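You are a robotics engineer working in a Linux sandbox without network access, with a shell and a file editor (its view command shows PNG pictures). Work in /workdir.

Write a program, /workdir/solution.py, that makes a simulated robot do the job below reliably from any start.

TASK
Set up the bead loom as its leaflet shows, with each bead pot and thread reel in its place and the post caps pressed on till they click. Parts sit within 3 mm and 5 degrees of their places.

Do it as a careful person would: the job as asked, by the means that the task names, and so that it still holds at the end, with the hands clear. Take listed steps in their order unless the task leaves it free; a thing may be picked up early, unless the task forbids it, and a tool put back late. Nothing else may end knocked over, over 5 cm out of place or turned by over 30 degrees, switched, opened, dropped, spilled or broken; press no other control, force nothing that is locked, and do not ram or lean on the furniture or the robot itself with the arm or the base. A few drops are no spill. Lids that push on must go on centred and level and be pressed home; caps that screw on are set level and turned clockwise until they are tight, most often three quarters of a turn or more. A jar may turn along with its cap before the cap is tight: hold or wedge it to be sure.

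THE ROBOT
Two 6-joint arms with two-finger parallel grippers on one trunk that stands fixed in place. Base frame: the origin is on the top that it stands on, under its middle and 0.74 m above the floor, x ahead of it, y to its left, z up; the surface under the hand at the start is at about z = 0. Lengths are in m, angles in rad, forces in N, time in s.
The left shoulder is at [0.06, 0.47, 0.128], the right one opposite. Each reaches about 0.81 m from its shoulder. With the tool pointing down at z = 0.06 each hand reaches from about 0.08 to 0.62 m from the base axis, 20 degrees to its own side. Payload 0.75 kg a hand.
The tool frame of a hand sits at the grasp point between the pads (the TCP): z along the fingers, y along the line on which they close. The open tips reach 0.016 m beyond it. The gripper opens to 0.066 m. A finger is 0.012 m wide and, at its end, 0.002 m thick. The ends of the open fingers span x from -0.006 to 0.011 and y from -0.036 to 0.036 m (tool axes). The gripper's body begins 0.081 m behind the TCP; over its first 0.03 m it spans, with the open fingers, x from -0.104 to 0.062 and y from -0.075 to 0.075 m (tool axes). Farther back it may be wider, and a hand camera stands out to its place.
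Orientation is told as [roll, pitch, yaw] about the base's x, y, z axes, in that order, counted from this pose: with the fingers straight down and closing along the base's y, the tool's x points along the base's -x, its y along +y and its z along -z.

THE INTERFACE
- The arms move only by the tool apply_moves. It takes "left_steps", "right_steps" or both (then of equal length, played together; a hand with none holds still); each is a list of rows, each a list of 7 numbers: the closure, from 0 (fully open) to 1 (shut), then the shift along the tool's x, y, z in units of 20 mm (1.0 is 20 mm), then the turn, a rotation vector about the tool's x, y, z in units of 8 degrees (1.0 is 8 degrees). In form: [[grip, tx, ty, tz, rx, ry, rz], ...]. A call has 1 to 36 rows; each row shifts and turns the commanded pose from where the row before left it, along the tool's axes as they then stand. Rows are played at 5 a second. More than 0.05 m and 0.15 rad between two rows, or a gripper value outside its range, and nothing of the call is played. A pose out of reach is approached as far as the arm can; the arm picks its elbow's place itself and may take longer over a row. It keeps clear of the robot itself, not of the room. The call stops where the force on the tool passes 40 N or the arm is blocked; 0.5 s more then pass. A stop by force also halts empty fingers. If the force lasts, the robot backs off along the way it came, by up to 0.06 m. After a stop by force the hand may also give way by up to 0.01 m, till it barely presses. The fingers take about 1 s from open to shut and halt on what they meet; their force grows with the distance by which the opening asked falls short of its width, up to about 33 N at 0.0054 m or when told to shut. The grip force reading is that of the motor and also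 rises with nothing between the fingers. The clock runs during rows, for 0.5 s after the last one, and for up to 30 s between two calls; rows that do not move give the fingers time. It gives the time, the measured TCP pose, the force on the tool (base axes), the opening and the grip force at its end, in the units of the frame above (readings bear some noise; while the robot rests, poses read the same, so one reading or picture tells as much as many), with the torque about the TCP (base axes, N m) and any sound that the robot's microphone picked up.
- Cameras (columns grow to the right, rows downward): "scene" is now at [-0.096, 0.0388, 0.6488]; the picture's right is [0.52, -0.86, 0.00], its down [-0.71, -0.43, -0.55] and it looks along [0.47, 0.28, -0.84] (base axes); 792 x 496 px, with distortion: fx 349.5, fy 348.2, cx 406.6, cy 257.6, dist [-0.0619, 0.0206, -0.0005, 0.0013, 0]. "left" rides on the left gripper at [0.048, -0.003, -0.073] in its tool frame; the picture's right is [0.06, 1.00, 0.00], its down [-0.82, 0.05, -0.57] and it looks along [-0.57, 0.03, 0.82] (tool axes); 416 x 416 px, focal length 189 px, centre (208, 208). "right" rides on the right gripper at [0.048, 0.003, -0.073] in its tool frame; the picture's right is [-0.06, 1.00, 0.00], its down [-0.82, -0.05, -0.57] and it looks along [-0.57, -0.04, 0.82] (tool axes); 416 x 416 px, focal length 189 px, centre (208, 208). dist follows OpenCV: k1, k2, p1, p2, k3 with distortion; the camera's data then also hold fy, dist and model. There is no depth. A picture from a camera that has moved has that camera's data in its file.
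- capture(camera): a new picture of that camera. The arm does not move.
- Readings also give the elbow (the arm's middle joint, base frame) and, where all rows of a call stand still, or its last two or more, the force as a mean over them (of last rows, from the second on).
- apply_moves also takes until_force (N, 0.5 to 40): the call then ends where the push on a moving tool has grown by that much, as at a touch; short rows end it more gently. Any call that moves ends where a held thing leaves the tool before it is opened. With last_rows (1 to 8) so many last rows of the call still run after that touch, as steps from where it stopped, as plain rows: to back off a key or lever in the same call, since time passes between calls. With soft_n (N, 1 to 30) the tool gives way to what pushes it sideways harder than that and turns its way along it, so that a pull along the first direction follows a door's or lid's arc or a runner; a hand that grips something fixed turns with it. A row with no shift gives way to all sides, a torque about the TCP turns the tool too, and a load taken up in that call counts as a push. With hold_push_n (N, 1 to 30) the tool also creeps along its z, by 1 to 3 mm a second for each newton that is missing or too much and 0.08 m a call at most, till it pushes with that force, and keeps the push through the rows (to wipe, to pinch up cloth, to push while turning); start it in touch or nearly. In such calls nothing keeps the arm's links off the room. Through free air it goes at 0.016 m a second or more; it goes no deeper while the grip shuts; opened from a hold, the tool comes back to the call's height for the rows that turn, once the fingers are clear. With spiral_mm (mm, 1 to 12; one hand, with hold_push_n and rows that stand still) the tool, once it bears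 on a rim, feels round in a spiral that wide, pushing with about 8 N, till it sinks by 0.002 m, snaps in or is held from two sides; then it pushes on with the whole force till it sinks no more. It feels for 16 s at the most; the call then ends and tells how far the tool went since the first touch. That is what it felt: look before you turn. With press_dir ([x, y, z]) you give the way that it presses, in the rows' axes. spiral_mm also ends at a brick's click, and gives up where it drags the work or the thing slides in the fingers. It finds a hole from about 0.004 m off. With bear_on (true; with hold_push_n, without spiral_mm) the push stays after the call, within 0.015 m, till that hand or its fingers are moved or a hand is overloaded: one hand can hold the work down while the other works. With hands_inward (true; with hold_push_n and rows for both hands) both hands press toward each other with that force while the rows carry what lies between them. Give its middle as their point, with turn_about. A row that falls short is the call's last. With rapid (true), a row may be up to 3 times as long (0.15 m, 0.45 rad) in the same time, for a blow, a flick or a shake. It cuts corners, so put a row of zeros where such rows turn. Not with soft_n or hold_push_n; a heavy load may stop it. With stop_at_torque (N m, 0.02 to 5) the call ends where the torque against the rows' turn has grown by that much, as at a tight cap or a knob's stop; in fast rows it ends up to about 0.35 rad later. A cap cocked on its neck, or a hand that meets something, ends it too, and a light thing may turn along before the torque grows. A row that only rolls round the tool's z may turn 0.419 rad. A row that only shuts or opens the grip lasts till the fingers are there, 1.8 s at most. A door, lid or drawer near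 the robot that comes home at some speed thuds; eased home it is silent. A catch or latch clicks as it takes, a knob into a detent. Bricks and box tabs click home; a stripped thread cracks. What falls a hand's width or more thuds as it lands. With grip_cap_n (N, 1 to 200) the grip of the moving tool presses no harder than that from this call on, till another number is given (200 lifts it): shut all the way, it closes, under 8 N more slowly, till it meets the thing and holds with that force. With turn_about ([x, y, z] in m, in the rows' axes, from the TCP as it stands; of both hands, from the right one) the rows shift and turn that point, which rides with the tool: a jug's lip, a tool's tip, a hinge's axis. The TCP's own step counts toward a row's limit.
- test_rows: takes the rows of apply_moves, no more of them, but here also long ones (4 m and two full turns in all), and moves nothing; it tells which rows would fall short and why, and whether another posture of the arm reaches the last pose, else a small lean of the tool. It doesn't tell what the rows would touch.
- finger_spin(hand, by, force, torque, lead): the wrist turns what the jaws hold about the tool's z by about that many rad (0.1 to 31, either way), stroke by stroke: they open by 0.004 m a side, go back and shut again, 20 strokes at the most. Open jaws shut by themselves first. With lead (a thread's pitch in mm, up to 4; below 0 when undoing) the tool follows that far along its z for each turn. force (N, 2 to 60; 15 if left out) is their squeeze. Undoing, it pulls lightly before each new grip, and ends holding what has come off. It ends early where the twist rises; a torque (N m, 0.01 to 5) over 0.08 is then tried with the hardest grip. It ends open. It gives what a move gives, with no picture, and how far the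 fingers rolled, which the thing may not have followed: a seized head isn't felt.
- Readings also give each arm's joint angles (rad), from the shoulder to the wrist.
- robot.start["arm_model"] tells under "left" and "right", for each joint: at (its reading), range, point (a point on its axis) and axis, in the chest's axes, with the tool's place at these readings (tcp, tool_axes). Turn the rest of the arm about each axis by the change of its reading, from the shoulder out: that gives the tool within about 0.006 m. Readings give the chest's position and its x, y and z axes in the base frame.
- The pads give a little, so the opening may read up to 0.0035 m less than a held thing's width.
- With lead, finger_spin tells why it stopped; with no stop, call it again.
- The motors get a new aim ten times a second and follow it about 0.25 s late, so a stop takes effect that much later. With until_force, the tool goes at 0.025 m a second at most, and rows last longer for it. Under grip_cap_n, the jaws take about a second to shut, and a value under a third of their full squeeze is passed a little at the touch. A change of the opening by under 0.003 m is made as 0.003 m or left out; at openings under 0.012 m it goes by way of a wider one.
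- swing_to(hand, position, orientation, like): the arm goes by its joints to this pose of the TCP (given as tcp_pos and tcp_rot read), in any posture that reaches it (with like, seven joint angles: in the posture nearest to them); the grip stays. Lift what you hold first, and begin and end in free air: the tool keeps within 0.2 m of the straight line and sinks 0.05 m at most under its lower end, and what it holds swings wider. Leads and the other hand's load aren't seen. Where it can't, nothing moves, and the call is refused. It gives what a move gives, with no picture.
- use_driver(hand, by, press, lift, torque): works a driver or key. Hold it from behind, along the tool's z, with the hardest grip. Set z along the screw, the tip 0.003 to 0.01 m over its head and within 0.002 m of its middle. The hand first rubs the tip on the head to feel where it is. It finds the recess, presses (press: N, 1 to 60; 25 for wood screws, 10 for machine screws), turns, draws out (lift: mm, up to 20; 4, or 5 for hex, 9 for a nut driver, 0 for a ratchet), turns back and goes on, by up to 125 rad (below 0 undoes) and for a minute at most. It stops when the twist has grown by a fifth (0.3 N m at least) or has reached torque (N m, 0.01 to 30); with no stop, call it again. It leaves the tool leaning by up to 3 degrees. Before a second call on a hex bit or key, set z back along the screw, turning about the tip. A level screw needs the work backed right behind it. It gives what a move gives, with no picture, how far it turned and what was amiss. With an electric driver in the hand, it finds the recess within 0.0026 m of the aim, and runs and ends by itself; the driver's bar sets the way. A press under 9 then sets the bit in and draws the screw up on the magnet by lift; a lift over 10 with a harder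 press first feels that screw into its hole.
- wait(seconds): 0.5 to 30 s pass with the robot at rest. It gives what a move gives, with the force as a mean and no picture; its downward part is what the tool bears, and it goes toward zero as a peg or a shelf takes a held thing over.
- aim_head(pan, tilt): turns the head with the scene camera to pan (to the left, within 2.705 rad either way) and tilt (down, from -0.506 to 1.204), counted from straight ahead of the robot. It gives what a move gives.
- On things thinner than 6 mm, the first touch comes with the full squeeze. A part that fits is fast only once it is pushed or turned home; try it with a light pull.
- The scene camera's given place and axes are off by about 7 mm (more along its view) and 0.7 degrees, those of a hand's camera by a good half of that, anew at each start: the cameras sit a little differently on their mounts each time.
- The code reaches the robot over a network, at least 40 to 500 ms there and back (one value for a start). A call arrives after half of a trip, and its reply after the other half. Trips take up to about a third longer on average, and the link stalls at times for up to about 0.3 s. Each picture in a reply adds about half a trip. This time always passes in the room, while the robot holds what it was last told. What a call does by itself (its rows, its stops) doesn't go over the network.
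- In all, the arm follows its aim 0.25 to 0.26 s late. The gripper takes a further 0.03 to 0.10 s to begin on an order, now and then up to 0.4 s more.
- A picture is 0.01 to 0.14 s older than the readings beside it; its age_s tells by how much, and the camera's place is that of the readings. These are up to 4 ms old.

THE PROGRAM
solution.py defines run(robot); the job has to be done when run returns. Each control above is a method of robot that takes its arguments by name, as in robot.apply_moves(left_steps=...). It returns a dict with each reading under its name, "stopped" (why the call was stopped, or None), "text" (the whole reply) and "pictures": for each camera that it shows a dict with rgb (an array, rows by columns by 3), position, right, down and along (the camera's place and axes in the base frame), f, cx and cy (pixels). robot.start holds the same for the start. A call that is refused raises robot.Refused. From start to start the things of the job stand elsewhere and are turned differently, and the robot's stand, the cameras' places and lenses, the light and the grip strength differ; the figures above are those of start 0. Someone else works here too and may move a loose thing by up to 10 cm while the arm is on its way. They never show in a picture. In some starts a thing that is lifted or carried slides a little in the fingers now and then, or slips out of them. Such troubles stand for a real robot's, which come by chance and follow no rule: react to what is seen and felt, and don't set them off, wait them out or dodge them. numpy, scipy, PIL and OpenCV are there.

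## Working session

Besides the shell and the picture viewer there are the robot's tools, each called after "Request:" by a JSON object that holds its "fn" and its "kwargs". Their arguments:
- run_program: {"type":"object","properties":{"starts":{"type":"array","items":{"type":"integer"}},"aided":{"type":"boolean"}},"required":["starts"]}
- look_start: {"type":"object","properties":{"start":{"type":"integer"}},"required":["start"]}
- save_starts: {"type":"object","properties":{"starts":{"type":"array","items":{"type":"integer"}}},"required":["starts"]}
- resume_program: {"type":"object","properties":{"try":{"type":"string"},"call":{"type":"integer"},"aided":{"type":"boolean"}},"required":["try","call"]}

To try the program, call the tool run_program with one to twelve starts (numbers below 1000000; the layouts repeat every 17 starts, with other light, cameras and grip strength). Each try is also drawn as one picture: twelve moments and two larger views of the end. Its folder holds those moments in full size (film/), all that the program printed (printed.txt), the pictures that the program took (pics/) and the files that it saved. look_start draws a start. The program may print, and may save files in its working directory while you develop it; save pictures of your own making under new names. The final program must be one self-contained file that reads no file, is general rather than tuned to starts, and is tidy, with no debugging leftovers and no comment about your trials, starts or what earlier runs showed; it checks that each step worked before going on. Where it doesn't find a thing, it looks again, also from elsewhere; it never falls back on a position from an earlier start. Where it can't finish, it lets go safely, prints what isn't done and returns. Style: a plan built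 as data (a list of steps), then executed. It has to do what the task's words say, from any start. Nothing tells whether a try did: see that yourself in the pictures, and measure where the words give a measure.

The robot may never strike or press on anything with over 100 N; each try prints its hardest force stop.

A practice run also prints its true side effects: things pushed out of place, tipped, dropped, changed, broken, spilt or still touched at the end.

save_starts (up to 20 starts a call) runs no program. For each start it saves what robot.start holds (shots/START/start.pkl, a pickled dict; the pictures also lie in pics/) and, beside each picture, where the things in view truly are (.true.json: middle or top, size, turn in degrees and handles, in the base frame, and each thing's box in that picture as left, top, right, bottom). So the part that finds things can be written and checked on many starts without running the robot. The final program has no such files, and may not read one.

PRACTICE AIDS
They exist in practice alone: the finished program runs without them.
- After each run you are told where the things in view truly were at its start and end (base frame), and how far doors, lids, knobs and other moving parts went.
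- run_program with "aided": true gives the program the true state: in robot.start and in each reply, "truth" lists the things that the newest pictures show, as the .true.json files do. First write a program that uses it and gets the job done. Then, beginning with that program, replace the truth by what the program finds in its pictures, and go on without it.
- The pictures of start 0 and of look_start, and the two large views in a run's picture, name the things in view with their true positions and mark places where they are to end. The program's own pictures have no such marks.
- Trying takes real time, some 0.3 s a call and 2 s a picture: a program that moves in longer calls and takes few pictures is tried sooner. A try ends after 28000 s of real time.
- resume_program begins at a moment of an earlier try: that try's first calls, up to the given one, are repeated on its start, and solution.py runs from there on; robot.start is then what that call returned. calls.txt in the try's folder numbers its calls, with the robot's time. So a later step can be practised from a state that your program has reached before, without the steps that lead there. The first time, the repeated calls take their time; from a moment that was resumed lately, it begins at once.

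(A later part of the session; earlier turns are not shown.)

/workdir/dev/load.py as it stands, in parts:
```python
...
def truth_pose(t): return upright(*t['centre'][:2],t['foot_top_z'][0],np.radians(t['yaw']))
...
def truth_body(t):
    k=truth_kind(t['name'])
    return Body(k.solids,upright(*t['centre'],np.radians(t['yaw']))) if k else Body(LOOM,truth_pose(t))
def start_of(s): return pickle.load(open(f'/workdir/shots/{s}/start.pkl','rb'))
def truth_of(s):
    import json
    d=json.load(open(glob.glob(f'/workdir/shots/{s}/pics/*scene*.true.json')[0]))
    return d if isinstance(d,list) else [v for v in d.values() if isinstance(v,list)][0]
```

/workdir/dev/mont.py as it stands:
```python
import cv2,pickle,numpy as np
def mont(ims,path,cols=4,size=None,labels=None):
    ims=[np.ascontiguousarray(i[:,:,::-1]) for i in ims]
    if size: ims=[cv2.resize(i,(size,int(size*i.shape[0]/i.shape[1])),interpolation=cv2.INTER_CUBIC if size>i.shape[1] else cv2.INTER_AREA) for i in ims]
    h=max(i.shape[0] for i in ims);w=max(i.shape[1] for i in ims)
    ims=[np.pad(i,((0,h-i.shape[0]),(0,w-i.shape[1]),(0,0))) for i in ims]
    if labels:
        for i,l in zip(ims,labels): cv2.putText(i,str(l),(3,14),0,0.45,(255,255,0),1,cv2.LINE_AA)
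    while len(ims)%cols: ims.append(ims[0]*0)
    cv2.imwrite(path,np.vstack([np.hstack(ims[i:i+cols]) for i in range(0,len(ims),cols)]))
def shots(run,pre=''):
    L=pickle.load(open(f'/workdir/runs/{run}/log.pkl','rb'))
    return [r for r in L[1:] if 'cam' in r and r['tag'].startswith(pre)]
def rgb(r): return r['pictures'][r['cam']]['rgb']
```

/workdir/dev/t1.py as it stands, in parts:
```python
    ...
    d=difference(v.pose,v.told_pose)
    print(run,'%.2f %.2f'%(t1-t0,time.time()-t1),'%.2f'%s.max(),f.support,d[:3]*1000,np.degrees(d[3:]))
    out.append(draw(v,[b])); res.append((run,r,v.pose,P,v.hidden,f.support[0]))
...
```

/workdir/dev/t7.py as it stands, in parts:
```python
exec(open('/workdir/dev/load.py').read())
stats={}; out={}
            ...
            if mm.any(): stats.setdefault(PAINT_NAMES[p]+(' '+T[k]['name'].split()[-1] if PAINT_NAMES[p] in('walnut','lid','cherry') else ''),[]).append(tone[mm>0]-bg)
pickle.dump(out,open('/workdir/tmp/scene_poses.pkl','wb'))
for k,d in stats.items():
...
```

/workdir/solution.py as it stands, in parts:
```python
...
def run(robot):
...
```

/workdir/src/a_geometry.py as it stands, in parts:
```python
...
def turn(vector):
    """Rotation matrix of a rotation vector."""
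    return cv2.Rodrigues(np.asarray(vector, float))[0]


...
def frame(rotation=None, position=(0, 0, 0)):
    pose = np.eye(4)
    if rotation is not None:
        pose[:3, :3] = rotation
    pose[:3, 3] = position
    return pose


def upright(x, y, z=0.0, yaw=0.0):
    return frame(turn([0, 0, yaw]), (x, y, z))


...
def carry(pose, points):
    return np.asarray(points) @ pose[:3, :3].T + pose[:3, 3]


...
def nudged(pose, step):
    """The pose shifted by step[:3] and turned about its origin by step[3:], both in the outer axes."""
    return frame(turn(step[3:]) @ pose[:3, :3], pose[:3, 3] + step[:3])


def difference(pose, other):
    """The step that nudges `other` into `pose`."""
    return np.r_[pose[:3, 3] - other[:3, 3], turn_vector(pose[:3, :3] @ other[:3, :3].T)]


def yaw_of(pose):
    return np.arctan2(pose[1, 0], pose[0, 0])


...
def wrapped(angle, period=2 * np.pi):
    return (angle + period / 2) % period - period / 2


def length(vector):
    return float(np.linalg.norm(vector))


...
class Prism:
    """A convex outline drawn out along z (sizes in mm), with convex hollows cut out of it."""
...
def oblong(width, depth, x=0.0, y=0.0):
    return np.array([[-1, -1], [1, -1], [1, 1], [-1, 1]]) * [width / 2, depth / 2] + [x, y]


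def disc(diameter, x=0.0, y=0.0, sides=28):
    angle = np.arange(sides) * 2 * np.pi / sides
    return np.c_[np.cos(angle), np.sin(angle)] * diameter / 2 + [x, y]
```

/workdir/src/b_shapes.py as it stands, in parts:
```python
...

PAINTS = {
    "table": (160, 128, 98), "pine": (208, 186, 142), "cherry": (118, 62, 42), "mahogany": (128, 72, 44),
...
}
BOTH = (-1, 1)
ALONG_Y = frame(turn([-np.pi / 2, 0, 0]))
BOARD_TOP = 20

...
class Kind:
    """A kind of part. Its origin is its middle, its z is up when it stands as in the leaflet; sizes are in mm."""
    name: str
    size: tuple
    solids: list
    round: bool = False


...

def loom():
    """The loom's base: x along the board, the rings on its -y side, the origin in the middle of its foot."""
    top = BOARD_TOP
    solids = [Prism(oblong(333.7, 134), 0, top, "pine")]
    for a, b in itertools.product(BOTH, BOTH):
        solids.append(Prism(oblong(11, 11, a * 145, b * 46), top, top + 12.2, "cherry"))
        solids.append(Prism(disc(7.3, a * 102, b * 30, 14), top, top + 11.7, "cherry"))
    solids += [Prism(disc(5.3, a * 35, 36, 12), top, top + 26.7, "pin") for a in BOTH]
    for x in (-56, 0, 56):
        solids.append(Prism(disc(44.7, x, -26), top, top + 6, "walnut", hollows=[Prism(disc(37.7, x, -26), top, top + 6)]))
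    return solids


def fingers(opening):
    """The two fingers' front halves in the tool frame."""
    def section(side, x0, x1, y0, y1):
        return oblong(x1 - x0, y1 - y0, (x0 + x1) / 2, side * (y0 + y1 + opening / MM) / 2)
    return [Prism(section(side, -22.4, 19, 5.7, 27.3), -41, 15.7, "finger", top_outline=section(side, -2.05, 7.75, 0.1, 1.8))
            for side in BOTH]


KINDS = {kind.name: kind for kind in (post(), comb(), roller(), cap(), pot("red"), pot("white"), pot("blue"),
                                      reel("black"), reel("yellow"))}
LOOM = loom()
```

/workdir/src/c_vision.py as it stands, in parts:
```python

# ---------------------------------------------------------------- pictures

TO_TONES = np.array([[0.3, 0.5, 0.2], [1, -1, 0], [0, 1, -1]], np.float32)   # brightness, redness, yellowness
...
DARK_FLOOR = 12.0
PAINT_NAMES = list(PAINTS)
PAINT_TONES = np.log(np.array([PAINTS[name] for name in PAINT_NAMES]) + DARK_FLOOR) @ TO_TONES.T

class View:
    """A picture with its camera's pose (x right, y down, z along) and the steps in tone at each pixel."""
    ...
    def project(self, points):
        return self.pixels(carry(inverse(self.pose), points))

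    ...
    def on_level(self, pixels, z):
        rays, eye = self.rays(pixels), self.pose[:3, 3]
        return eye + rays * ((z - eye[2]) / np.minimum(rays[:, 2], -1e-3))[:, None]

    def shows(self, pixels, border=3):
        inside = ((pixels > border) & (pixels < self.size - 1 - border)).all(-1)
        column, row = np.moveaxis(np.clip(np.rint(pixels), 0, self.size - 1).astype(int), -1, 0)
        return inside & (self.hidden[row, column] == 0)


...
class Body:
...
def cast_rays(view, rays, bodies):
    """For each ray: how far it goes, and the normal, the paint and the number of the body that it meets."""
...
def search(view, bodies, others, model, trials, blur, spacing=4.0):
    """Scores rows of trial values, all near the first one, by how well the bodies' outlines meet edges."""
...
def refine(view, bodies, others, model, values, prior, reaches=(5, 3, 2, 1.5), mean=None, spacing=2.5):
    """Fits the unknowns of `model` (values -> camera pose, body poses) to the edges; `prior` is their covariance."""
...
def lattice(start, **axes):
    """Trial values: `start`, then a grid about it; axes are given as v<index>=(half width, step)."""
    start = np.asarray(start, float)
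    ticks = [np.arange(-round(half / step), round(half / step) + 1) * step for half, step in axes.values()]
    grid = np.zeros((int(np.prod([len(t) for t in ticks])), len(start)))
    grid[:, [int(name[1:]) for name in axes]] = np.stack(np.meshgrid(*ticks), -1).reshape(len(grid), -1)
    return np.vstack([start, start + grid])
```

View /workdir/tmp/a.png

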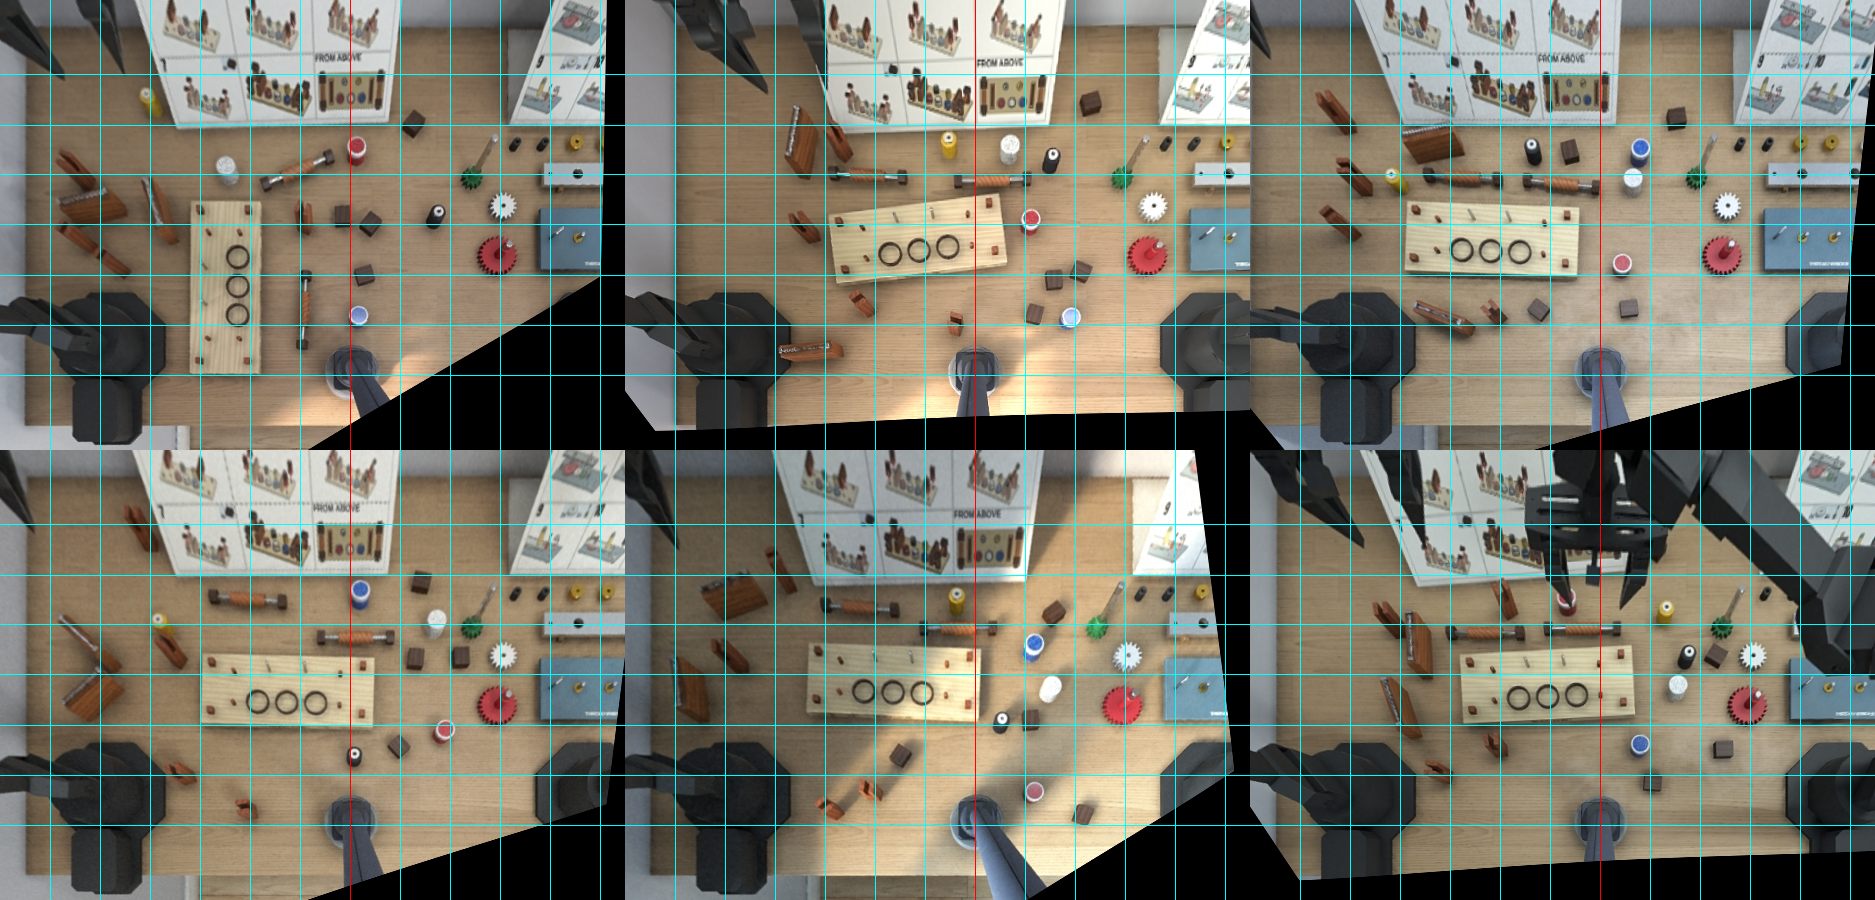

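```bash
cd /workdir
python3 - <<'E'
s=open('src/b_shapes.py').read()
a=s.index('PAINTS = {'); b=s.index('BOTH = ')
s=s[:a]+'''# Each paint's brightness, redness and yellowness against the table's (log units), and how far the last two vary.
PAINTS = {
    "table": (0.0, 0.0, 0.0, 0.04, 0.05), "pine": (0.35, -0.07, -0.01, 0.03, 0.04), "pin": (0.0, -0.09, -0.02, 0.05, 0.06),
    "cherry": (-0.54, 0.31, 0.10, 0.08, 0.08), "mahogany": (-0.42, 0.27, 0.17, 0.07, 0.08),
    "walnut": (-0.66, 0.04, -0.09, 0.07, 0.08), "barrel": (-0.2, 0.24, 0.12, 0.06, 0.07),
    "steel": (0.1, -0.14, -0.19, 0.06, 0.06), "spring": (-0.2, -0.1, -0.18, 0.08, 0.07),
    "lid": (0.38, -0.14, -0.2, 0.07, 0.07), "white": (0.33, -0.13, -0.18, 0.06, 0.07), "paper": (0.35, -0.14, -0.17, 0.06, 0.07),
    "red": (-0.3, 0.55, -0.24, 0.25, 0.11), "blue": (-0.3, -0.42, -0.7, 0.18, 0.25), "yellow": (-0.2, 0.05, 0.8, 0.08, 0.25),
    "black": (-1.1, -0.13, -0.22, 0.06, 0.07), "finger": (-1.15, -0.12, -0.18, 0.06, 0.07),
}
'''+s[b:]
s=s.replace('''    """A kind of part. Its origin is its middle, its z is up when it stands as in the leaflet; sizes are in mm."""
    name: str
    size: tuple
    solids: list
    round: bool = False
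''','''    """A kind of thing. Its origin is its middle, its z is up when it stands as in the leaflet; sizes are in mm."""
    name: str
    size: tuple
    solids: list
    round: bool = False
    period: float = np.pi       # the turn about z after which it looks the same

    @property
    def half(self):
        return np.array(self.size) * MM / 2

    def standing(self, x, y, yaw=0.0, rest=np.eye(3), level=0.0):
        """Its pose on a level surface, rolled by `rest` from upright."""
        return frame(turn([0, 0, yaw]) @ rest, (x, y, level + np.abs(rest[2]) @ self.half))
''')
a=s.index('def loom'); b=s.index('def fingers')
s=s[:a]+'''def loom():
    """The loom's base: x runs along the board, and the rings are on its -y side."""
    top = BOARD_TOP
    solids = [Prism(oblong(333.7, 134), -top, top, "pine")]
    for a, b in itertools.product(BOTH, BOTH):
        solids.append(Prism(oblong(11, 11, a * 145, b * 46), top, top + 12.2, "cherry"))
        solids.append(Prism(disc(7.3, a * 102, b * 30, 14), top, top + 11.7, "cherry"))
    solids += [Prism(disc(5.3, a * 35, 36, 12), top, top + 26.7, "pin") for a in BOTH]
    for x in (-56, 0, 56):
        solids.append(Prism(disc(44.7, x, -26), top, top + 6, "walnut", hollows=[Prism(disc(37.7, x, -26), top, top + 6)]))
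    return Kind("loom", (334, 134, 2 * top), solids, period=2 * np.pi)


def leaflet():
    """A leaflet on its stand, leaning back along x."""
    wedge = Prism(oblong(174, 440), -126, 126, "paper", top_outline=oblong(2, 440, 86))
    return Kind("leaflet", (174, 440, 252), [wedge], period=2 * np.pi)


'''+s[b:]
s=s.replace("BOARD_TOP = 20","BOARD_TOP = 10").replace("LOOM = loom()","LOOM, LEAFLET = loom(), leaflet()")
open('src/b_shapes.py','w').write(s)
s=open('src/c_vision.py').read()
s=s.replace("PAINT_TONES = np.log(np.array([PAINTS[name] for name in PAINT_NAMES]) + DARK_FLOOR) @ TO_TONES.T","PAINT_TONES = np.array([PAINTS[name][:3] for name in PAINT_NAMES])")
s=s.replace('''    solids: list
    pose: np.ndarray
''','''    kind: Kind
    pose: np.ndarray

    @property
    def solids(self):
        return self.kind.solids

    @property
    def at(self):
        return self.pose[:3, 3]
''')
open('src/c_vision.py','w').write(s)
s=open('dev/load.py').read()
s=s.replace("Body(k.solids,upright(*t['centre'],np.radians(t['yaw']))) if k else Body(LOOM,truth_pose(t))","Body(k,upright(*t['centre'],np.radians(t['yaw']))) if k else Body(LOOM,LOOM.standing(*t['centre'][:2],np.radians(t['yaw'])))")
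open('dev/load.py','w').write(s)
E
cat > src/d_finder.py <<'E'


# ---------------------------------------------------------------- finding things

@dataclass(eq=False)
class Sighting(Body):
    merit: float = 0.0
    colour: float = 0.0
    support: float = 0.0


class Finder:
    """Finds things that rest on the table in one view: their colours propose places, their edges confirm them."""

    def __init__(self, view, known=()):
        self.view, self.known = view, list(known)
        self.tones = np.log(cv2.GaussianBlur(view.rgb.astype(np.float32), (0, 0), 0.7) + DARK_FLOOR) @ TO_TONES.T
        self.tones -= self._table_tones()
        self._likeness = {}

    def _table_tones(self):
        """The table's own tone at each pixel, which follows shadows and patches of sun."""
        view, small = self.view, self.tones[2::4, 2::4]
        rows, columns = np.mgrid[2:view.size[1]:4, 2:view.size[0]:4]
        pixels = np.stack([columns, rows], -1).reshape(-1, 2)
        bare = view.shows(pixels, 0) & on_table(view.on_level(pixels, 0))
        bare &= cast_rays(view, view.rays(pixels), self.known)[3] < 0
        bare = bare.reshape(rows.shape) & (small[..., 1] + small[..., 2] > 0.1)
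        local = np.median(small[bare] if bare.sum() > 50 else small.reshape(-1, 3), 0) + np.zeros_like(small)
        for spread, blur in (((0.5, 0.06, 0.08), 10), ((0.3, 0.04, 0.05), 5), ((0.2, 0.03, 0.04), 3)):
            weight = (bare * np.exp(-0.5 * (((small - local) / spread) ** 2).sum(2)))[..., None].astype(np.float32)
            total = cv2.GaussianBlur(weight, (0, 0), blur)[..., None] + 0.01
            local = (cv2.GaussianBlur(small * weight, (0, 0), blur) + 0.01 * local) / total
        return cv2.resize(local, tuple(view.size.tolist()))

    def likeness(self, paint, pixels):
        """How much the pixels look like a paint, from 0 to 1; what is out of sight counts as 0.3."""
        if paint not in self._likeness:
            *tone, red, yellow = PAINTS[paint]
            off = (self.tones - np.float32(tone)) / np.float32([0.33, red, yellow])
            like = np.exp(-0.5 * np.maximum((off * off).sum(2) - 1.5, 0))
            if paint not in ("table", "pine"):
                self.likeness("table", pixels)
                like *= like / (like + self._likeness["table"] + 1e-6)
            self._likeness[paint] = np.where(self.view.hidden > 0, np.float32(0.3), like)
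        grid = pixels.astype(np.float32).reshape(len(pixels), -1, 2)
        return cv2.remap(self._likeness[paint], grid, None, cv2.INTER_LINEAR, borderValue=0.3).reshape(pixels.shape[:-1])

    def _marks(self, body):
        """Points on the body, by their paint, and points just around it, as offsets from its middle."""
        eye, half = self.view.pose[:3, 3], body.kind.half
        step = max(half.min() / 2.6, length(half) / 16)
        ticks = np.arange(-length(half) - 2 * step, length(half) + 2.5 * step, step)
        across = np.linalg.svd((body.at - eye)[None])[2][1:]
        sheet = body.at + np.stack(np.meshgrid(ticks, ticks), -1).reshape(-1, 2) @ across
        rays = (sheet - eye) / np.linalg.norm(sheet - eye, axis=1)[:, None]
        reach, _, paint, owner = cast_rays(self.view, rays, [body])
        hit = (owner == 0).reshape(len(ticks), -1).astype(np.uint8)
        around = (cv2.dilate(hit, np.ones((5, 5))) > cv2.dilate(hit, cv2.getStructuringElement(cv2.MORPH_CROSS, (3, 3)))).ravel()
        points = eye + rays * reach[:, None] - body.at
        on = {PAINT_NAMES[number]: points[(paint == number) & (owner == 0)] for number in np.unique(paint[owner == 0])}
        return on, sheet[around] - body.at

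    def colour_match(self, body, places):
        """How well the colours suit the body with its middle at each of the places."""
        on, around = self._marks(body)
        if not on:
            return np.zeros(len(places))

        def mean(paint, offsets):
            return self.likeness(paint, self.view.project(places[:, None] + offsets[::1 + len(offsets) // 40])).mean(1)
        weights = np.array([len(offsets) for offsets in on.values()]) ** 0.7
        inside = weights @ [mean(paint, offsets) for paint, offsets in on.items()] / weights.sum()
        return inside * (1 - 0.7 * mean(list(on)[weights.argmax()], around))

    def _proposals(self, kind, rest, spots, yaws, level):
        eye = self.view.pose[:3, 3]
        places = np.c_[spots, np.full(len(spots), kind.standing(0, 0, 0, rest, level)[2, 3])]
        pixels = self.view.project(places[:, None] + np.outer([0, 0.5, 1], UP) * (places[0, 2] - level))
        likely = np.max([self.likeness(paint, pixels).max(1) for paint in {solid.paint for solid in kind.solids[:2]}], 0)
        places = places[(likely > 0.35) & self.view.shows(pixels[:, 0]) & ((places - eye) @ self.view.pose[:3, 2] > 0.03)]
        towards = (places - eye) / np.linalg.norm(places - eye, axis=1)[:, None]
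        tiles = np.floor(towards[:, :2] / 0.2) @ [100, 1]
        scores = np.zeros((len(places), len(yaws)))
        for tile in np.unique(tiles):
            mine = tiles == tile
            for number, yaw in enumerate(yaws):
                body = Body(kind, kind.standing(*places[mine, :2].mean(0), yaw, rest, level))
                scores[mine, number] = self.colour_match(body, places[mine])
        while len(places) and scores.max() > 0.3:
            best, number = np.unravel_index(scores.argmax(), scores.shape)
            yield kind.standing(*places[best, :2], yaws[number], rest, level)
            scores[np.linalg.norm(places - places[best], axis=1) < 1.2 * kind.half[:2].min()] = 0

    def confirm(self, kind, pose, shift, swing, others=()):
        """The best fit of the kind's outline within about `shift` and `swing` of the pose."""
        view, body = self.view, Sighting(kind, pose)
        camera, others = view.pose, [*self.known, *others]
        pixel = length(pose[:3, 3] - camera[:3, 3]) / view.focal[0]
        radius = length(kind.half)

        def model(values):
            return camera, [nudged(pose, np.r_[values[:2], 0, 0, 0, values[2]])]
        values = np.zeros(3)
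        step = max(1.5 * pixel, shift / 6)
        for reach, angle in ((shift, swing), (step, step / radius))[:1 + (step > 2.5 * pixel)]:
            step = max(1.5 * pixel, reach / 6)
            trials = lattice(values, v0=(reach, step), v1=(reach, step), v2=(min(angle, swing), step / radius))
            values = trials[search(view, [body], others, model, trials, round(max(step / pixel / 1.5, 1))).argmax()]
        fit = refine(view, [body], others, model, values, [0.02, 0.02, 0.3 if swing else 1e-4], (3, 2, 1.5), values)
        body.support, body.colour = fit.support[0], self.colour_match(body, body.at[None])[0]
        body.merit = body.support * np.sqrt(body.colour) * (fit.seen[0] > 15)
        return body

    def find(self, kind, most, rest=np.eye(3), near=None, within=1.0, level=0.0, yaws=None):
        """Up to `most` sightings of the kind, the best first."""
        half = np.abs(rest[:2]) @ kind.half
        step = min(0.4 * half.min(), 0.012)
        spots = np.mgrid[TABLE[0, 0]:TABLE[1, 0]:step, TABLE[0, 1]:TABLE[1, 1]:step].reshape(2, -1).T
        if near is not None:
            spots = spots[np.linalg.norm(spots - near[:2], axis=1) < within]
        stands = abs(rest[2, 2]) > 0.9
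        period = 0 if kind.round and stands else kind.period if stands else 2 * np.pi
        swing = min(0.7 * half.min() / length(half), 0.2 if period > np.pi else 1) if period else 0
        if yaws is None:
            yaws = np.linspace(0, period, int(np.ceil(period / swing)), endpoint=False) if period else [0.0]
        found = []
        for pose in itertools.islice(self._proposals(kind, rest, spots, yaws, level), most if len(spots) else 0):
            turns = [0] if not period else np.arange(0, period, np.pi / 2 if half.max() < 1.3 * half.min() else np.pi)
            found.append(max((self.confirm(kind, nudged(pose, np.r_[0, 0, 0, 0, 0, angle]), 2 * step, 0.7 * swing)
                              for angle in turns[:len(yaws)]), key=lambda sighting: sighting.merit))
        return sorted(found, key=lambda sighting: -sighting.merit)


def on_table(points):
    return ((points[..., :2] > TABLE[0]) & (points[..., :2] < TABLE[1])).all(-1)


TABLE = np.array([[-0.08, -0.45], [0.68, 0.64]])
E
cat > dev/t8.py <<'E'
exec(open('/workdir/dev/load.py').read())
poses=pickle.load(open('/workdir/tmp/scene_poses.pkl','rb'))
for s in range(17):
    st=start_of(s); T=truth_of(s); v=View(st['pictures']['scene']); t0=time.time()
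    F=Finder(v); L=F.find(LOOM,3); t1=time.time(); B=truth_body(T[0])
    Lf=F.find(LEAFLET,3,yaws=[-0.3,-0.15,0,0.15,0.3]); t2=time.time()
    print(s,'%.1f %.1f'%(t1-t0,t2-t1),[(difference(l.pose,B.pose)[[0,1,5]]*1000).round().astype(int).tolist()+['%.2f %.2f'%(l.colour,l.support)] for l in L],[(l.at[:2].round(2).tolist(),'%.2f %.2f %.2f'%(yaw_of(l.pose),l.colour,l.support)) for l in Lf])
E
time python3 dev/t8.py
```

```text
0 1.4 0.4 [[-2, -1, -4, '0.57 0.87'], [109, -2, 0, '0.28 0.27'], [-19, -47, 2420, '0.18 0.23']] [([0.58, 0.11], '-3.11 0.58 0.35'), ([0.58, 0.22], '-3.11 0.46 0.30'), ([0.66, 0.31], '2.69 0.42 0.13')]
1 0.9 0.5 [] [([0.62, 0.14], '0.02 0.69 0.24'), ([0.67, 0.06], '0.16 0.57 0.13'), ([0.69, -0.07], '0.16 0.52 0.07')]
2 1.4 0.4 [[-11, 65, 27, '0.39 0.47'], [-19, 120, 27, '0.37 0.30'], [62, 15, 3066, '0.29 0.17']] [([0.58, 0.09], '0.06 0.64 0.45'), ([0.6, -0.48], '0.02 0.52 0.24'), ([0.32, 0.61], '-2.91 0.41 0.10')]
3 0.8 0.4 [] [([0.59, 0.2], '-0.16 0.54 0.22'), ([0.59, 0.34], '-0.25 0.56 0.18'), ([0.65, -0.48], '-2.91 0.49 0.12')]
4 1.2 0.4 [[-7, 7, 5, '0.58 0.96'], [-13, 119, -3, '0.37 0.33']] [([0.58, 0.14], '-0.03 0.50 0.50'), ([0.35, 0.63], '-2.76 0.55 0.19'), ([0.59, 0.27], '-0.26 0.39 0.17')]
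5 0.9 0.4 [] [([0.58, 0.22], '0.01 0.60 0.26'), ([0.6, 0.37], '-0.18 0.52 0.15'), ([0.69, 0.31], '-0.44 0.67 0.13')]
6 0.8 0.4 [] [([0.6, 0.05], '-0.01 0.52 0.65'), ([0.6, 0.14], '3.13 0.51 0.41'), ([0.26, 0.61], '3.00 0.36 0.09')]
7 1.3 0.4 [[-4, 6, 22, '0.53 0.78'], [-7, 119, 29, '0.31 0.29'], [-5, -61, -396, '0.25 0.21']] [([0.64, 0.36], '2.84 0.48 0.15'), ([0.63, -0.39], '-0.02 0.55 0.12'), ([0.53, -0.46], '-0.29 0.58 0.09')]
8 1.0 0.4 [[4, -2, 43, '0.43 0.26']] [([0.58, 0.27], '0.00 0.58 0.40'), ([0.58, 0.15], '0.00 0.62 0.36'), ([0.57, 0.05], '-2.97 0.56 0.10')]
9 1.3 0.4 [[-6, -6, 11, '0.62 0.91'], [-4, 106, 11, '0.44 0.30'], [-4, -116, 112, '0.35 0.22']] [([0.59, -0.43], '0.01 0.56 0.26'), ([0.57, 0.31], '0.22 0.49 0.13'), ([0.66, 0.08], '-2.73 0.50 0.09')]
10 1.1 0.4 [[5, 0, 25, '0.54 0.66'], [4, 113, -8, '0.34 0.24']] [([0.6, 0.24], '-3.11 0.51 0.31'), ([0.64, 0.33], '2.75 0.45 0.21'), ([0.69, 0.13], '0.17 0.53 0.17')]
11 0.8 0.7 [] [([0.31, 0.61], '-2.74 0.45 0.10'), ([0.54, 0.01], '0.40 0.41 0.09'), ([0.6, -0.42], '3.02 0.49 0.07')]
12 1.6 0.5 [[5, 1, 4, '0.59 0.88'], [5, 113, 2, '0.32 0.26'], [6, -110, 8, '0.29 0.26']] [([0.59, 0.13], '0.00 0.55 0.36'), ([0.6, -0.43], '0.00 0.55 0.26'), ([-0.07, 0.64], '-0.16 0.45 0.07')]
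13 1.6 0.4 [[30, -33, -633, '0.22 0.21']] [([0.57, 0.31], '0.03 0.49 0.34'), ([0.58, 0.16], '0.03 0.64 0.17'), ([0.54, 0.12], '-2.92 0.42 0.14')]
14 1.5 0.4 [[-2, 10, 1, '0.53 0.89'], [-2, 121, -1, '0.31 0.28'], [-1, -102, 10, '0.28 0.28']] [([0.59, 0.3], '3.11 0.46 0.25'), ([0.7, 0.38], '-0.46 0.53 0.13'), ([0.6, 0.26], '3.03 0.47 0.12')]
15 1.0 0.4 [] [([0.58, 0.12], '0.17 0.56 0.18'), ([0.66, 0.27], '0.19 0.66 0.13'), ([0.7, -0.45], '2.90 0.40 0.10')]
16 1.2 1.0 [] [([0.65, 0.19], '0.11 0.38 0.18'), ([0.68, -0.46], '2.89 0.53 0.11'), ([0.7, 0.32], '-0.26 0.45 0.10')]
real	0m28.173s
user	0m27.217s
sys	0m0.142s
```

```bash
cd /workdir; python3 - <<'E'
s=open('src/d_finder.py').read()
s=s.replace('''            turns = [0] if not period else np.arange(0, period, np.pi / 2 if half.max() < 1.3 * half.min() else np.pi)
            found.append(max((self.confirm(kind, nudged(pose, np.r_[0, 0, 0, 0, 0, angle]), 2 * step, 0.7 * swing)
                              for angle in turns[:len(yaws)]), key=lambda sighting: sighting.merit))
''','''            turns = np.arange(0, period, np.pi / 2 if half.max() < 1.3 * half.min() else np.pi) if either_way else [0]
            found.append(max((self.confirm(kind, nudged(pose, np.r_[0, 0, 0, 0, 0, angle]), 0.8 * half.min(), 0.7 * swing)
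                              for angle in turns), key=lambda sighting: sighting.merit))
''')
s=s.replace('''        if yaws is None:
''','''        either_way = period and yaws is None
        if yaws is None:
''')
s=s.replace('''

def on_table''','''
    def find_loom(self, carried=()):
        """The loom's base, wherever it lies: its look from above proposes poses. `carried` are the parts on it."""
        cell, top = 0.0025, LOOM.half[2] * 2
        grid = np.moveaxis(np.mgrid[TABLE[0, 0] - 0.1:TABLE[1, 0]:cell, TABLE[0, 1]:TABLE[1, 1] + 0.1:cell], 0, -1)
        pixels = self.view.project(np.dstack([grid, np.full(grid.shape[:2], top)])).astype(np.float32)
        grey = np.log(self.view.rgb.astype(np.float32) + DARK_FLOOR) @ TO_TONES[0]

        def detail(image):
            return np.clip(cv2.GaussianBlur(image, (0, 0), 1) - cv2.GaussianBlur(image, (0, 0), 4), -0.2, 0.2)
        above = detail(cv2.remap(grey, pixels, None, cv2.INTER_LINEAR, borderMode=cv2.BORDER_REPLICATE))
        proposals = []
        for yaw in np.radians(np.arange(0, 360, 3)):
            look = np.zeros((161, 161), np.float32)
            for prism in (prism for solid in LOOM.solids for prism in (solid, *solid.hollows)):
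                corners = cv2.convexHull(np.int32(16 * (80 + carry(upright(0, 0, 0, yaw), prism.corners)[:, 1::-1] / cell)))
                cv2.fillConvexPoly(look, corners, PAINTS[prism.paint or "pine"][0], shift=4)
            _, score, _, (column, row) = cv2.minMaxLoc(cv2.matchTemplate(above, detail(look), cv2.TM_CCORR))
            proposals.append((score, LOOM.standing(*grid[row + 80, column + 80], yaw)))
        proposals.sort(key=lambda proposal: -proposal[0])
        return max((self.confirm(LOOM, nudged(pose, np.r_[0, 0, 0, 0, 0, angle]), 0.008, 0.04)
                    for _, pose in proposals[:3] for angle in (0, np.pi)), key=lambda sighting: sighting.support)


def on_table''')
open('src/d_finder.py','w').write(s)
E
cat > dev/t8.py <<'E'
exec(open('/workdir/dev/load.py').read())
poses=pickle.load(open('/workdir/tmp/scene_poses.pkl','rb'))
for s in range(17):
    st=start_of(s); T=truth_of(s); v=View(st['pictures']['scene']); t0=time.time()
    F=Finder(v); L=[F.find_loom()]; t1=time.time(); B=truth_body(T[0])
    v.pose=poses[s]; F=Finder(v,[B])
    Lf=F.find(LEAFLET,4,yaws=[-0.15,0,0.15]); t2=time.time()
    print(s,'%.1f %.1f'%(t1-t0,t2-t1),[(difference(l.pose,B.pose)[[0,1,5]]*1000).round().astype(int).tolist()+['%.2f %.2f'%(l.colour,l.support)] for l in L],[(l.at[:2].round(2).tolist(),'%.2f %.2f %.2f'%(yaw_of(l.pose),l.colour,l.support)) for l in Lf[:3]])
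E
time python3 dev/t8.py
```

```text
0 0.8 0.3 [[-2, -1, -4, '0.57 0.87']] [([0.59, 0.13], '0.03 0.60 0.40'), ([0.58, 0.26], '0.03 0.50 0.23'), ([0.59, -0.14], '-0.01 0.48 0.19')]
1 0.7 0.7 [[0, -12, -4, '0.56 0.73']] [([0.58, 0.15], '0.01 0.60 0.40'), ([0.68, 0.15], '0.01 0.61 0.25'), ([0.68, 0.05], '-0.00 0.65 0.13')]
2 1.1 0.5 [[-3, 9, 24, '0.56 0.96']] [([0.58, 0.07], '0.04 0.62 0.44'), ([0.58, 0.1], '0.04 0.58 0.32'), ([0.59, -0.52], '-0.00 0.55 0.25')]
3 0.6 0.3 [[4, 12, 11, '0.36 0.60']] [([0.59, 0.19], '-0.00 0.52 0.61'), ([0.59, -0.4], '-0.00 0.49 0.34'), ([0.59, -0.16], '-0.00 0.52 0.26')]
4 0.5 0.3 [[-7, 7, 5, '0.58 0.96']] [([0.59, 0.13], '-0.03 0.50 0.49'), ([0.59, 0.21], '-0.03 0.50 0.34'), ([0.68, -0.45], '0.09 0.51 0.11')]
5 0.6 0.3 [[-6, -4, 6, '0.43 0.86']] [([0.58, 0.19], '0.01 0.51 0.30'), ([0.58, 0.23], '0.01 0.61 0.25'), ([0.59, 0.37], '-0.03 0.46 0.16')]
6 0.9 0.3 [[6, 1, 10, '0.39 0.74']] [([0.59, 0.05], '-0.01 0.49 0.65'), ([0.59, 0.09], '-0.01 0.45 0.52'), ([0.25, 0.61], '-0.18 0.47 0.09')]
7 0.5 0.3 [[-4, 6, 22, '0.53 0.77']] [([0.59, 0.28], '-0.02 0.54 0.17'), ([0.62, -0.35], '-0.12 0.62 0.12'), ([0.57, -0.2], '-0.10 0.46 0.11')]
8 0.5 0.3 [[-3, -1, -10, '0.51 0.88']] [([0.59, 0.14], '0.01 0.62 0.51'), ([0.59, 0.19], '0.01 0.59 0.34'), ([0.59, -0.47], '0.00 0.49 0.26')]
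9 0.5 0.3 [[-6, -6, 11, '0.62 0.91']] [([0.59, 0.11], '-0.01 0.67 0.35'), ([0.59, -0.47], '0.00 0.51 0.29'), ([0.59, 0.2], '-0.01 0.62 0.24')]
10 0.5 0.3 [[5, 0, 25, '0.54 0.67']] [([0.59, 0.13], '0.02 0.63 0.39'), ([0.59, -0.46], '0.00 0.54 0.29'), ([0.59, 0.18], '0.02 0.55 0.29')]
11 0.5 0.3 [[-10, -4, 3, '0.46 0.83']] [([0.59, 0.11], '0.01 0.56 0.63'), ([0.59, 0.11], '0.01 0.56 0.63'), ([0.59, -0.44], '0.00 0.49 0.36')]
12 0.5 0.3 [[5, 1, 4, '0.59 0.88']] [([0.59, 0.14], '-0.00 0.53 0.36'), ([0.59, -0.5], '0.00 0.50 0.34'), ([0.59, 0.21], '-0.00 0.52 0.24')]
13 0.6 0.3 [[2, -4, 8, '0.48 0.59']] [([0.57, 0.12], '0.02 0.68 0.52'), ([0.57, 0.16], '0.02 0.59 0.33'), ([0.57, 0.05], '0.02 0.58 0.26')]
14 0.5 0.3 [[-2, 9, 1, '0.53 0.90']] [([0.59, 0.14], '-0.04 0.53 0.32'), ([0.59, 0.18], '-0.04 0.60 0.28'), ([0.6, 0.3], '-0.03 0.51 0.24')]
15 0.5 0.3 [[11, 5, 11, '0.43 0.93']] [([0.59, 0.12], '0.03 0.66 0.38'), ([0.59, -0.5], '-0.00 0.58 0.31'), ([0.59, 0.26], '0.03 0.58 0.26')]
16 0.5 0.3 [[-5, 5, 2, '0.48 0.91']] [([0.58, 0.16], '0.08 0.48 0.34'), ([0.57, 0.26], '0.08 0.42 0.21'), ([0.62, 0.17], '0.22 0.49 0.12')]
real	0m16.434s
user	0m13.969s
sys	0m0.269s
```

```bash
cd /workdir; cat > dev/t9.py <<'E'
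exec(open('/workdir/dev/load.py').read())
poses=pickle.load(open('/workdir/tmp/scene_poses.pkl','rb'))
N=dict(post=4,comb=2,roller=2,cap=4)
for s in range(17):
    st=start_of(s); T=truth_of(s); v=View(st['pictures']['scene'],poses[s]); t0=time.time(); B=[truth_body(t) for t in T]
    F=Finder(v,B[:1]); line=''
    for n,k in KINDS.items():
        S=F.find(k,2*N.get(n,1)+3); mine=[b for b in B if b.kind is k]; good=[]
        for b in mine:
            c=[x for x in S if length(x.at-b.at)<0.007]
            if not c: line+=' MISS %s(%.2f,%.2f)'%(n,*b.at[:2])
            else:
                good+=c; dy=wrapped(yaw_of(c[0].pose)-yaw_of(b.pose),np.pi) if not k.round else 0
                if c[0].merit<0.6 or abs(dy)>0.2: line+=' weak %s c%.2f s%.2f y%.1f'%(n,c[0].colour,c[0].support,dy)
        for x in [x for x in S if x not in good][(4-len(mine) if n=='cap' else 0):]:
            if x.merit>0.5:
                o=min(B,key=lambda b:length(b.at-x.at)); line+=' |F %s c%.2f s%.2f %s'%(n,x.colour,x.support,o.kind.name if length(o.at-x.at)<0.07 else x.at[:2].round(2))
    print(s,'%.1fs'%(time.time()-t0),line)
E
time python3 dev/t9.py
```

```text
Traceback (most recent call last):
  File "/workdir/dev/t9.py", line 8, in <module>
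    S=F.find(k,2*N.get(n,1)+3); mine=[b for b in B if b.kind is k]; good=[]
  File "/workdir/src/d_finder.py", line 129, in find
    for pose in itertools.islice(self._proposals(kind, rest, spots, yaws, level), most if len(spots) else 0):
                ~~~~~~~~~~~~~~~~^^^^^^^^^^^^^^^^^^^^^^^^^^^^^^^^^^^^^^^^^^^^^^^^^^^^^^^^^^^^^^^^^^^^^^^^^^^^
  File "/workdir/src/d_finder.py", line 80, in _proposals
    likely = np.max([self.likeness(paint, pixels).max(1) for paint in {solid.paint for solid in kind.solids[:2]}], 0)
                     ~~~~~~~~~~~~~^^^^^^^^^^^^^^^
  File "/workdir/src/d_finder.py", line 43, in likeness
    self.likeness("table", pixels)
    ~~~~~~~~~~~~~^^^^^^^^^^^^^^^^^
  File "/workdir/src/d_finder.py", line 47, in likeness
    return cv2.remap(self._likeness[paint], grid, None, cv2.INTER_LINEAR, borderValue=0.3).reshape(pixels.shape[:-1])
           ~~~~~~~~~^^^^^^^^^^^^^^^^^^^^^^^^^^^^^^^^^^^^^^^^^^^^^^^^^^^^^^^^^^^^^^^^^^^^^^
cv2.error: OpenCV(4.12.0) /io/opencv/modules/imgproc/src/imgwarp.cpp:1713: error: (-215:Assertion failed) dst.cols < SHRT_MAX && dst.rows < SHRT_MAX && src.cols < SHRT_MAX && src.rows < SHRT_MAX in function 'remap'


real	0m0.509s
user	0m0.645s
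sys	0m0.055s
```

```bash
cd /workdir; python3 - <<'E'
s=open('src/d_finder.py').read()
a=s.index('    def likeness'); b=s.index('    def _marks')
s=s[:a]+'''    def paint_map(self, paint):
        """How much each pixel looks like a paint, from 0 to 1."""
        if paint not in self._maps:
            *tone, red, yellow = PAINTS[paint]
            off = (self.tones - np.float32(tone)) / np.float32([0.33, red, yellow])
            like = np.exp(-0.5 * np.maximum((off * off).sum(2) - 1.5, 0))
            self._maps[paint] = like if paint in ("table", "pine") else like * like / (like + self.paint_map("table") + 1e-6)
        return self._maps[paint]

    def likeness(self, paint, pixels):
        """The paint's map at some pixels; what is out of sight counts as 0.3."""
        column, row = np.moveaxis(np.clip(np.rint(pixels), 0, self.view.size - 1).astype(int), -1, 0)
        return np.where(self.view.shows(pixels, 0), self.paint_map(paint)[row, column], 0.3)

'''+s[b:]
s=s.replace("self._likeness = {}","self._maps = {}")
open('src/d_finder.py','w').write(s)
E
time python3 dev/t9.py
```

```text
0 7.8s  |F post c0.80 s0.71 post |F post c0.72 s0.72 post |F post c0.77 s0.69 post |F cap c0.67 s0.98 [ 0.5  -0.12] |F cap c0.73 s0.69 [ 0.49 -0.13] MISS blue pot(0.11,-0.01)
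1 8.4s  |F comb c0.69 s0.62 comb |F cap c0.81 s0.99 [ 0.33 -0.21] MISS red pot(0.09,0.03)
2 9.1s  |F cap c0.69 s0.99 [ 0.54 -0.23] MISS blue pot(0.11,-0.18)
3 9.8s  MISS post(0.11,0.20) MISS comb(0.10,0.30) |F cap c0.62 s0.92 [ 0.5  -0.15] |F white pot c0.65 s0.68 [ 0.52 -0.01] weak blue pot c0.54 s0.66 y0.0
4 9.1s  |F post c0.79 s0.63 post |F cap c0.83 s1.00 [ 0.38 -0.18]
5 8.5s  |F cap c0.77 s0.95 cap |F cap c0.77 s0.93 cap |F white pot c0.73 s0.60 [0.51 0.02]
6 8.6s  |F cap c0.71 s0.97 [ 0.3  -0.26]
7 9.2s  weak cap c0.64 s0.94 y-1.5 weak cap c0.53 s0.73 y0.0 |F cap c0.72 s0.99 [ 0.14 -0.23] |F cap c0.69 s1.00 [ 0.23 -0.22] |F white pot c0.87 s0.57 [0.51 0.14] MISS blue pot(0.49,-0.24)
8 8.5s  |F cap c0.77 s0.98 [ 0.33 -0.22] |F cap c0.78 s0.93 [ 0.33 -0.22] weak yellow reel c0.42 s0.67 y0.0
9 8.6s  |F post c0.67 s0.66 post |F cap c0.85 s0.98 [ 0.07 -0.16] |F cap c0.83 s0.99 [ 0.17 -0.05] |F cap c0.81 s0.67 [ 0.17 -0.05] |F white pot c0.65 s0.66 blue pot weak yellow reel c0.58 s0.74 y0.0
10 9.2s  |F cap c0.71 s0.98 [ 0.44 -0.01] |F cap c0.65 s1.00 [ 0.44 -0.01] MISS blue pot(0.07,-0.12)
11 9.4s  |F comb c0.64 s0.67 comb |F comb c0.68 s0.63 comb |F cap c0.65 s0.97 [ 0.49 -0.2 ]
12 8.4s  |F cap c0.71 s1.00 [ 0.44 -0.14] weak red pot c0.43 s0.87 y0.0 MISS white pot(0.10,-0.02)
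13 8.9s  |F post c0.73 s0.76 post |F cap c0.79 s0.91 [ 0.02 -0.21] |F cap c0.71 s0.65 [0.13 0.15]
14 7.8s  |F cap c0.76 s1.00 [ 0.32 -0.11] MISS red pot(0.07,0.09)
15 8.5s  weak post c0.86 s0.69 y-1.0 |F cap c0.79 s0.98 [ 0.13 -0.15] |F white pot c0.89 s0.54 [ 0.33 -0.29]
16 8.0s  MISS cap(0.55,-0.11) |F cap c0.65 s1.00 black reel MISS red pot(0.43,0.07)
real	2m28.281s
user	2m17.331s
sys	0m0.234s
```

```bash
cd /workdir; cat > /tmp/v.py <<'E'
exec(open('/workdir/dev/load.py').read())
poses=pickle.load(open('/workdir/tmp/scene_poses.pkl','rb')); ims=[];lab=[]
for s,x,y in((0,.11,-.01),(1,.09,.03),(2,.11,-.18),(3,.1,.25),(10,.07,-.12),(12,.1,-.02),(14,.07,.09),(16,.43,.07),(8,.39,.37),(15,.1,.38)):
    v=View(start_of(s)['pictures']['scene'],poses[s]); c=v.project(np.array([x,y,0.028])).astype(int); h=55 if s in(3,15) else 25
    ims.append(v.rgb[c[1]-h:c[1]+h,c[0]-h:c[0]+h]); F=Finder(v); lab.append('%d %s'%(s,F.tones[c[1]-2:c[1]+3,c[0]-2:c[0]+3].mean((0,1))))
mont(ims,'/workdir/tmp/a.png',5,300,lab)
E
python3 /tmp/v.py
```

```text
(no output)
```

View /workdir/tmp/a.png

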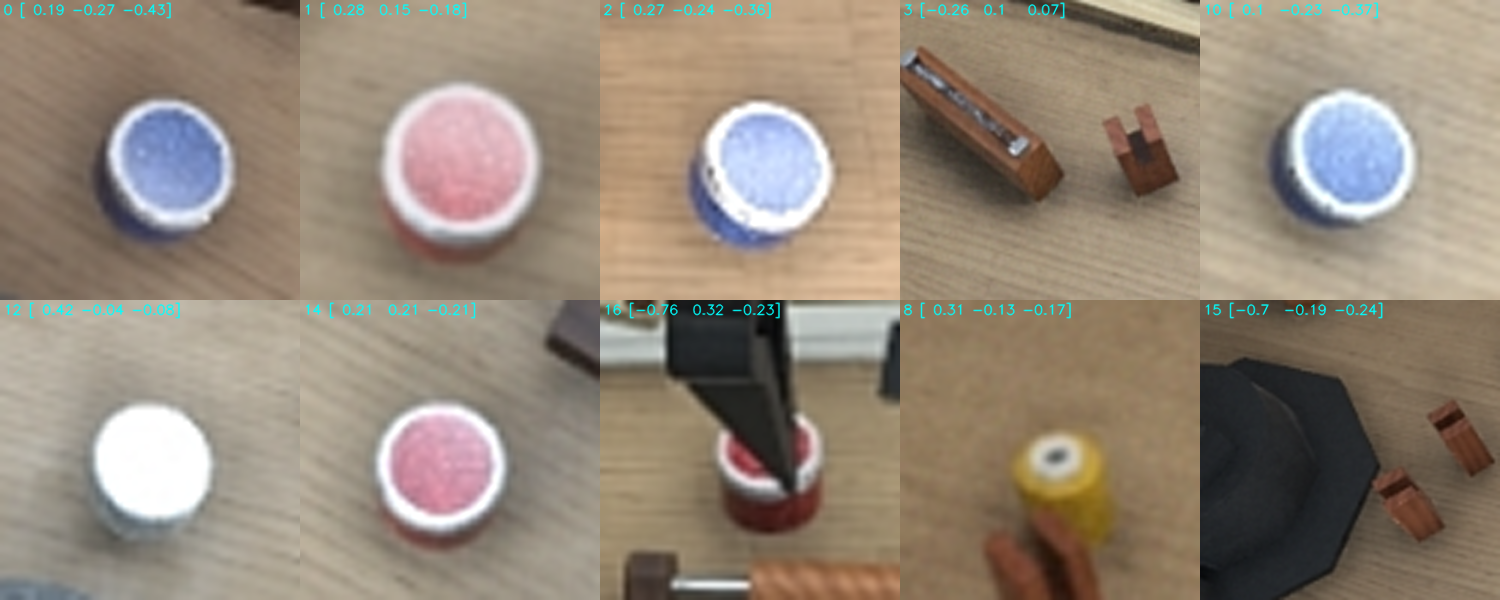

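```bash
cd /workdir; python3 - <<'E'
s=open('src/d_finder.py').read()
a=s.index("            *tone, red, yellow = PAINTS[paint]"); b=s.index('        return self._maps[paint]')
s=s[:a]+'''            like = 0
            for *tone, red, yellow in (PAINTS[paint], *GLARE.get(paint, ())):
                off = (self.tones - np.float32(tone)) / np.float32([0.33, red, yellow])
                if paint == "table":
                    off[..., 0] = np.maximum(-off[..., 0], 2 * off[..., 0])
                like = np.maximum(like, np.exp(-0.5 * np.maximum((off * off).sum(2) - 1.5, 0)))
            self._maps[paint] = like if paint in ("table", "pine") else like * like / (like + self.paint_map("table") + 1e-6)
'''+s[b:]
open('src/d_finder.py','w').write(s)
s=open('src/b_shapes.py').read()
s=s.replace("BOTH = (-1, 1)","""GLARE = {"red": [(0.2, 0.2, -0.18, 0.1, 0.08)], "blue": [(0.15, -0.26, -0.42, 0.08, 0.08)],
         "white": [(0.45, -0.05, -0.08, 0.04, 0.04)], "lid": [(0.45, -0.05, -0.08, 0.05, 0.05)]}
BOTH = (-1, 1)""")
open('src/b_shapes.py','w').write(s)
E
cat > /tmp/v.py <<'E'
exec(open('/workdir/dev/load.py').read())
poses=pickle.load(open('/workdir/tmp/scene_poses.pkl','rb'))
s=3; st=start_of(s); T=truth_of(s); v=View(st['pictures']['scene'],poses[s]); B=[truth_body(t) for t in T]
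F=Finder(v,B[:1])
import cProfile
cProfile.run("S=F.find(KINDS['post'],8)+F.find(KINDS['comb'],5)",'/tmp/prof')
for x in S: print(x.kind.name,x.at*1000,'%.2f %.2f'%(x.colour,x.support))
print([(b.kind.name,b.at*1000) for b in B if b.kind.name in('post','comb')])
import pstats; pstats.Stats('/tmp/prof').sort_stats('tottime').print_stats(12)
E
python3 /tmp/v.py | cut -c1-170 | grep -v '^$'
```

```text
post [282.79 492.17  32.  ] 0.72 0.99
post [282.74 492.07  32.  ] 0.72 0.98
post [282.77 492.12  32.  ] 0.72 0.98
post [370.04 466.3   32.  ] 0.79 0.93
post [493.6  500.63  32.  ] 0.73 0.95
post [493.53 500.41  32.  ] 0.80 0.86
post [370.6  466.18  32.  ] 0.83 0.78
post [494.58 501.55  32.  ] 0.82 0.60
comb [441.95 319.54  30.  ] 0.71 0.82
comb [441.94 319.53  30.  ] 0.71 0.82
comb [441.8  319.59  30.  ] 0.71 0.82
comb [440.76 325.41  30.  ] 0.72 0.53
comb [445.24 303.11  30.  ] 0.59 0.45
[('post', array([282., 492.,  32.])), ('post', array([370., 466.,  32.])), ('post', array([493., 500.,  32.])), ('post', array([113., 201.,  32.])), ('comb', array([105.,
Sat Dec 26 10:18:05 2026    /tmp/prof
         543835 function calls (543747 primitive calls) in 4.324 seconds
   Ordered by: internal time
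   List reduced from 223 to 12 due to restriction <12>
   ncalls  tottime  percall  cumtime  percall filename:lineno(function)
     3337    0.932    0.000    0.991    0.000 /workdir/src/c_vision.py:37(pixels)
    15541    0.589    0.000    0.589    0.000 {method 'reduce' of 'numpy.ufunc' objects}
     3750    0.325    0.000    0.326    0.000 /workdir/src/a_geometry.py:41(carry)
     2311    0.322    0.000    0.999    0.000 /workdir/src/c_vision.py:64(shows)
     2222    0.297    0.000    3.126    0.001 /workdir/src/d_finder.py:74(mean)
     2225    0.227    0.000    1.551    0.001 /workdir/src/d_finder.py:48(likeness)
      686    0.126    0.000    0.428    0.001 /workdir/src/c_vision.py:84(cast_rays)
      602    0.089    0.000    0.675    0.001 /workdir/src/d_finder.py:53(_marks)
     3508    0.084    0.000    0.186    0.000 /workdir/src/a_geometry.py:99(_span)
     7645    0.055    0.000    0.055    0.000 {method 'astype' of 'numpy.ndarray' objects}
```

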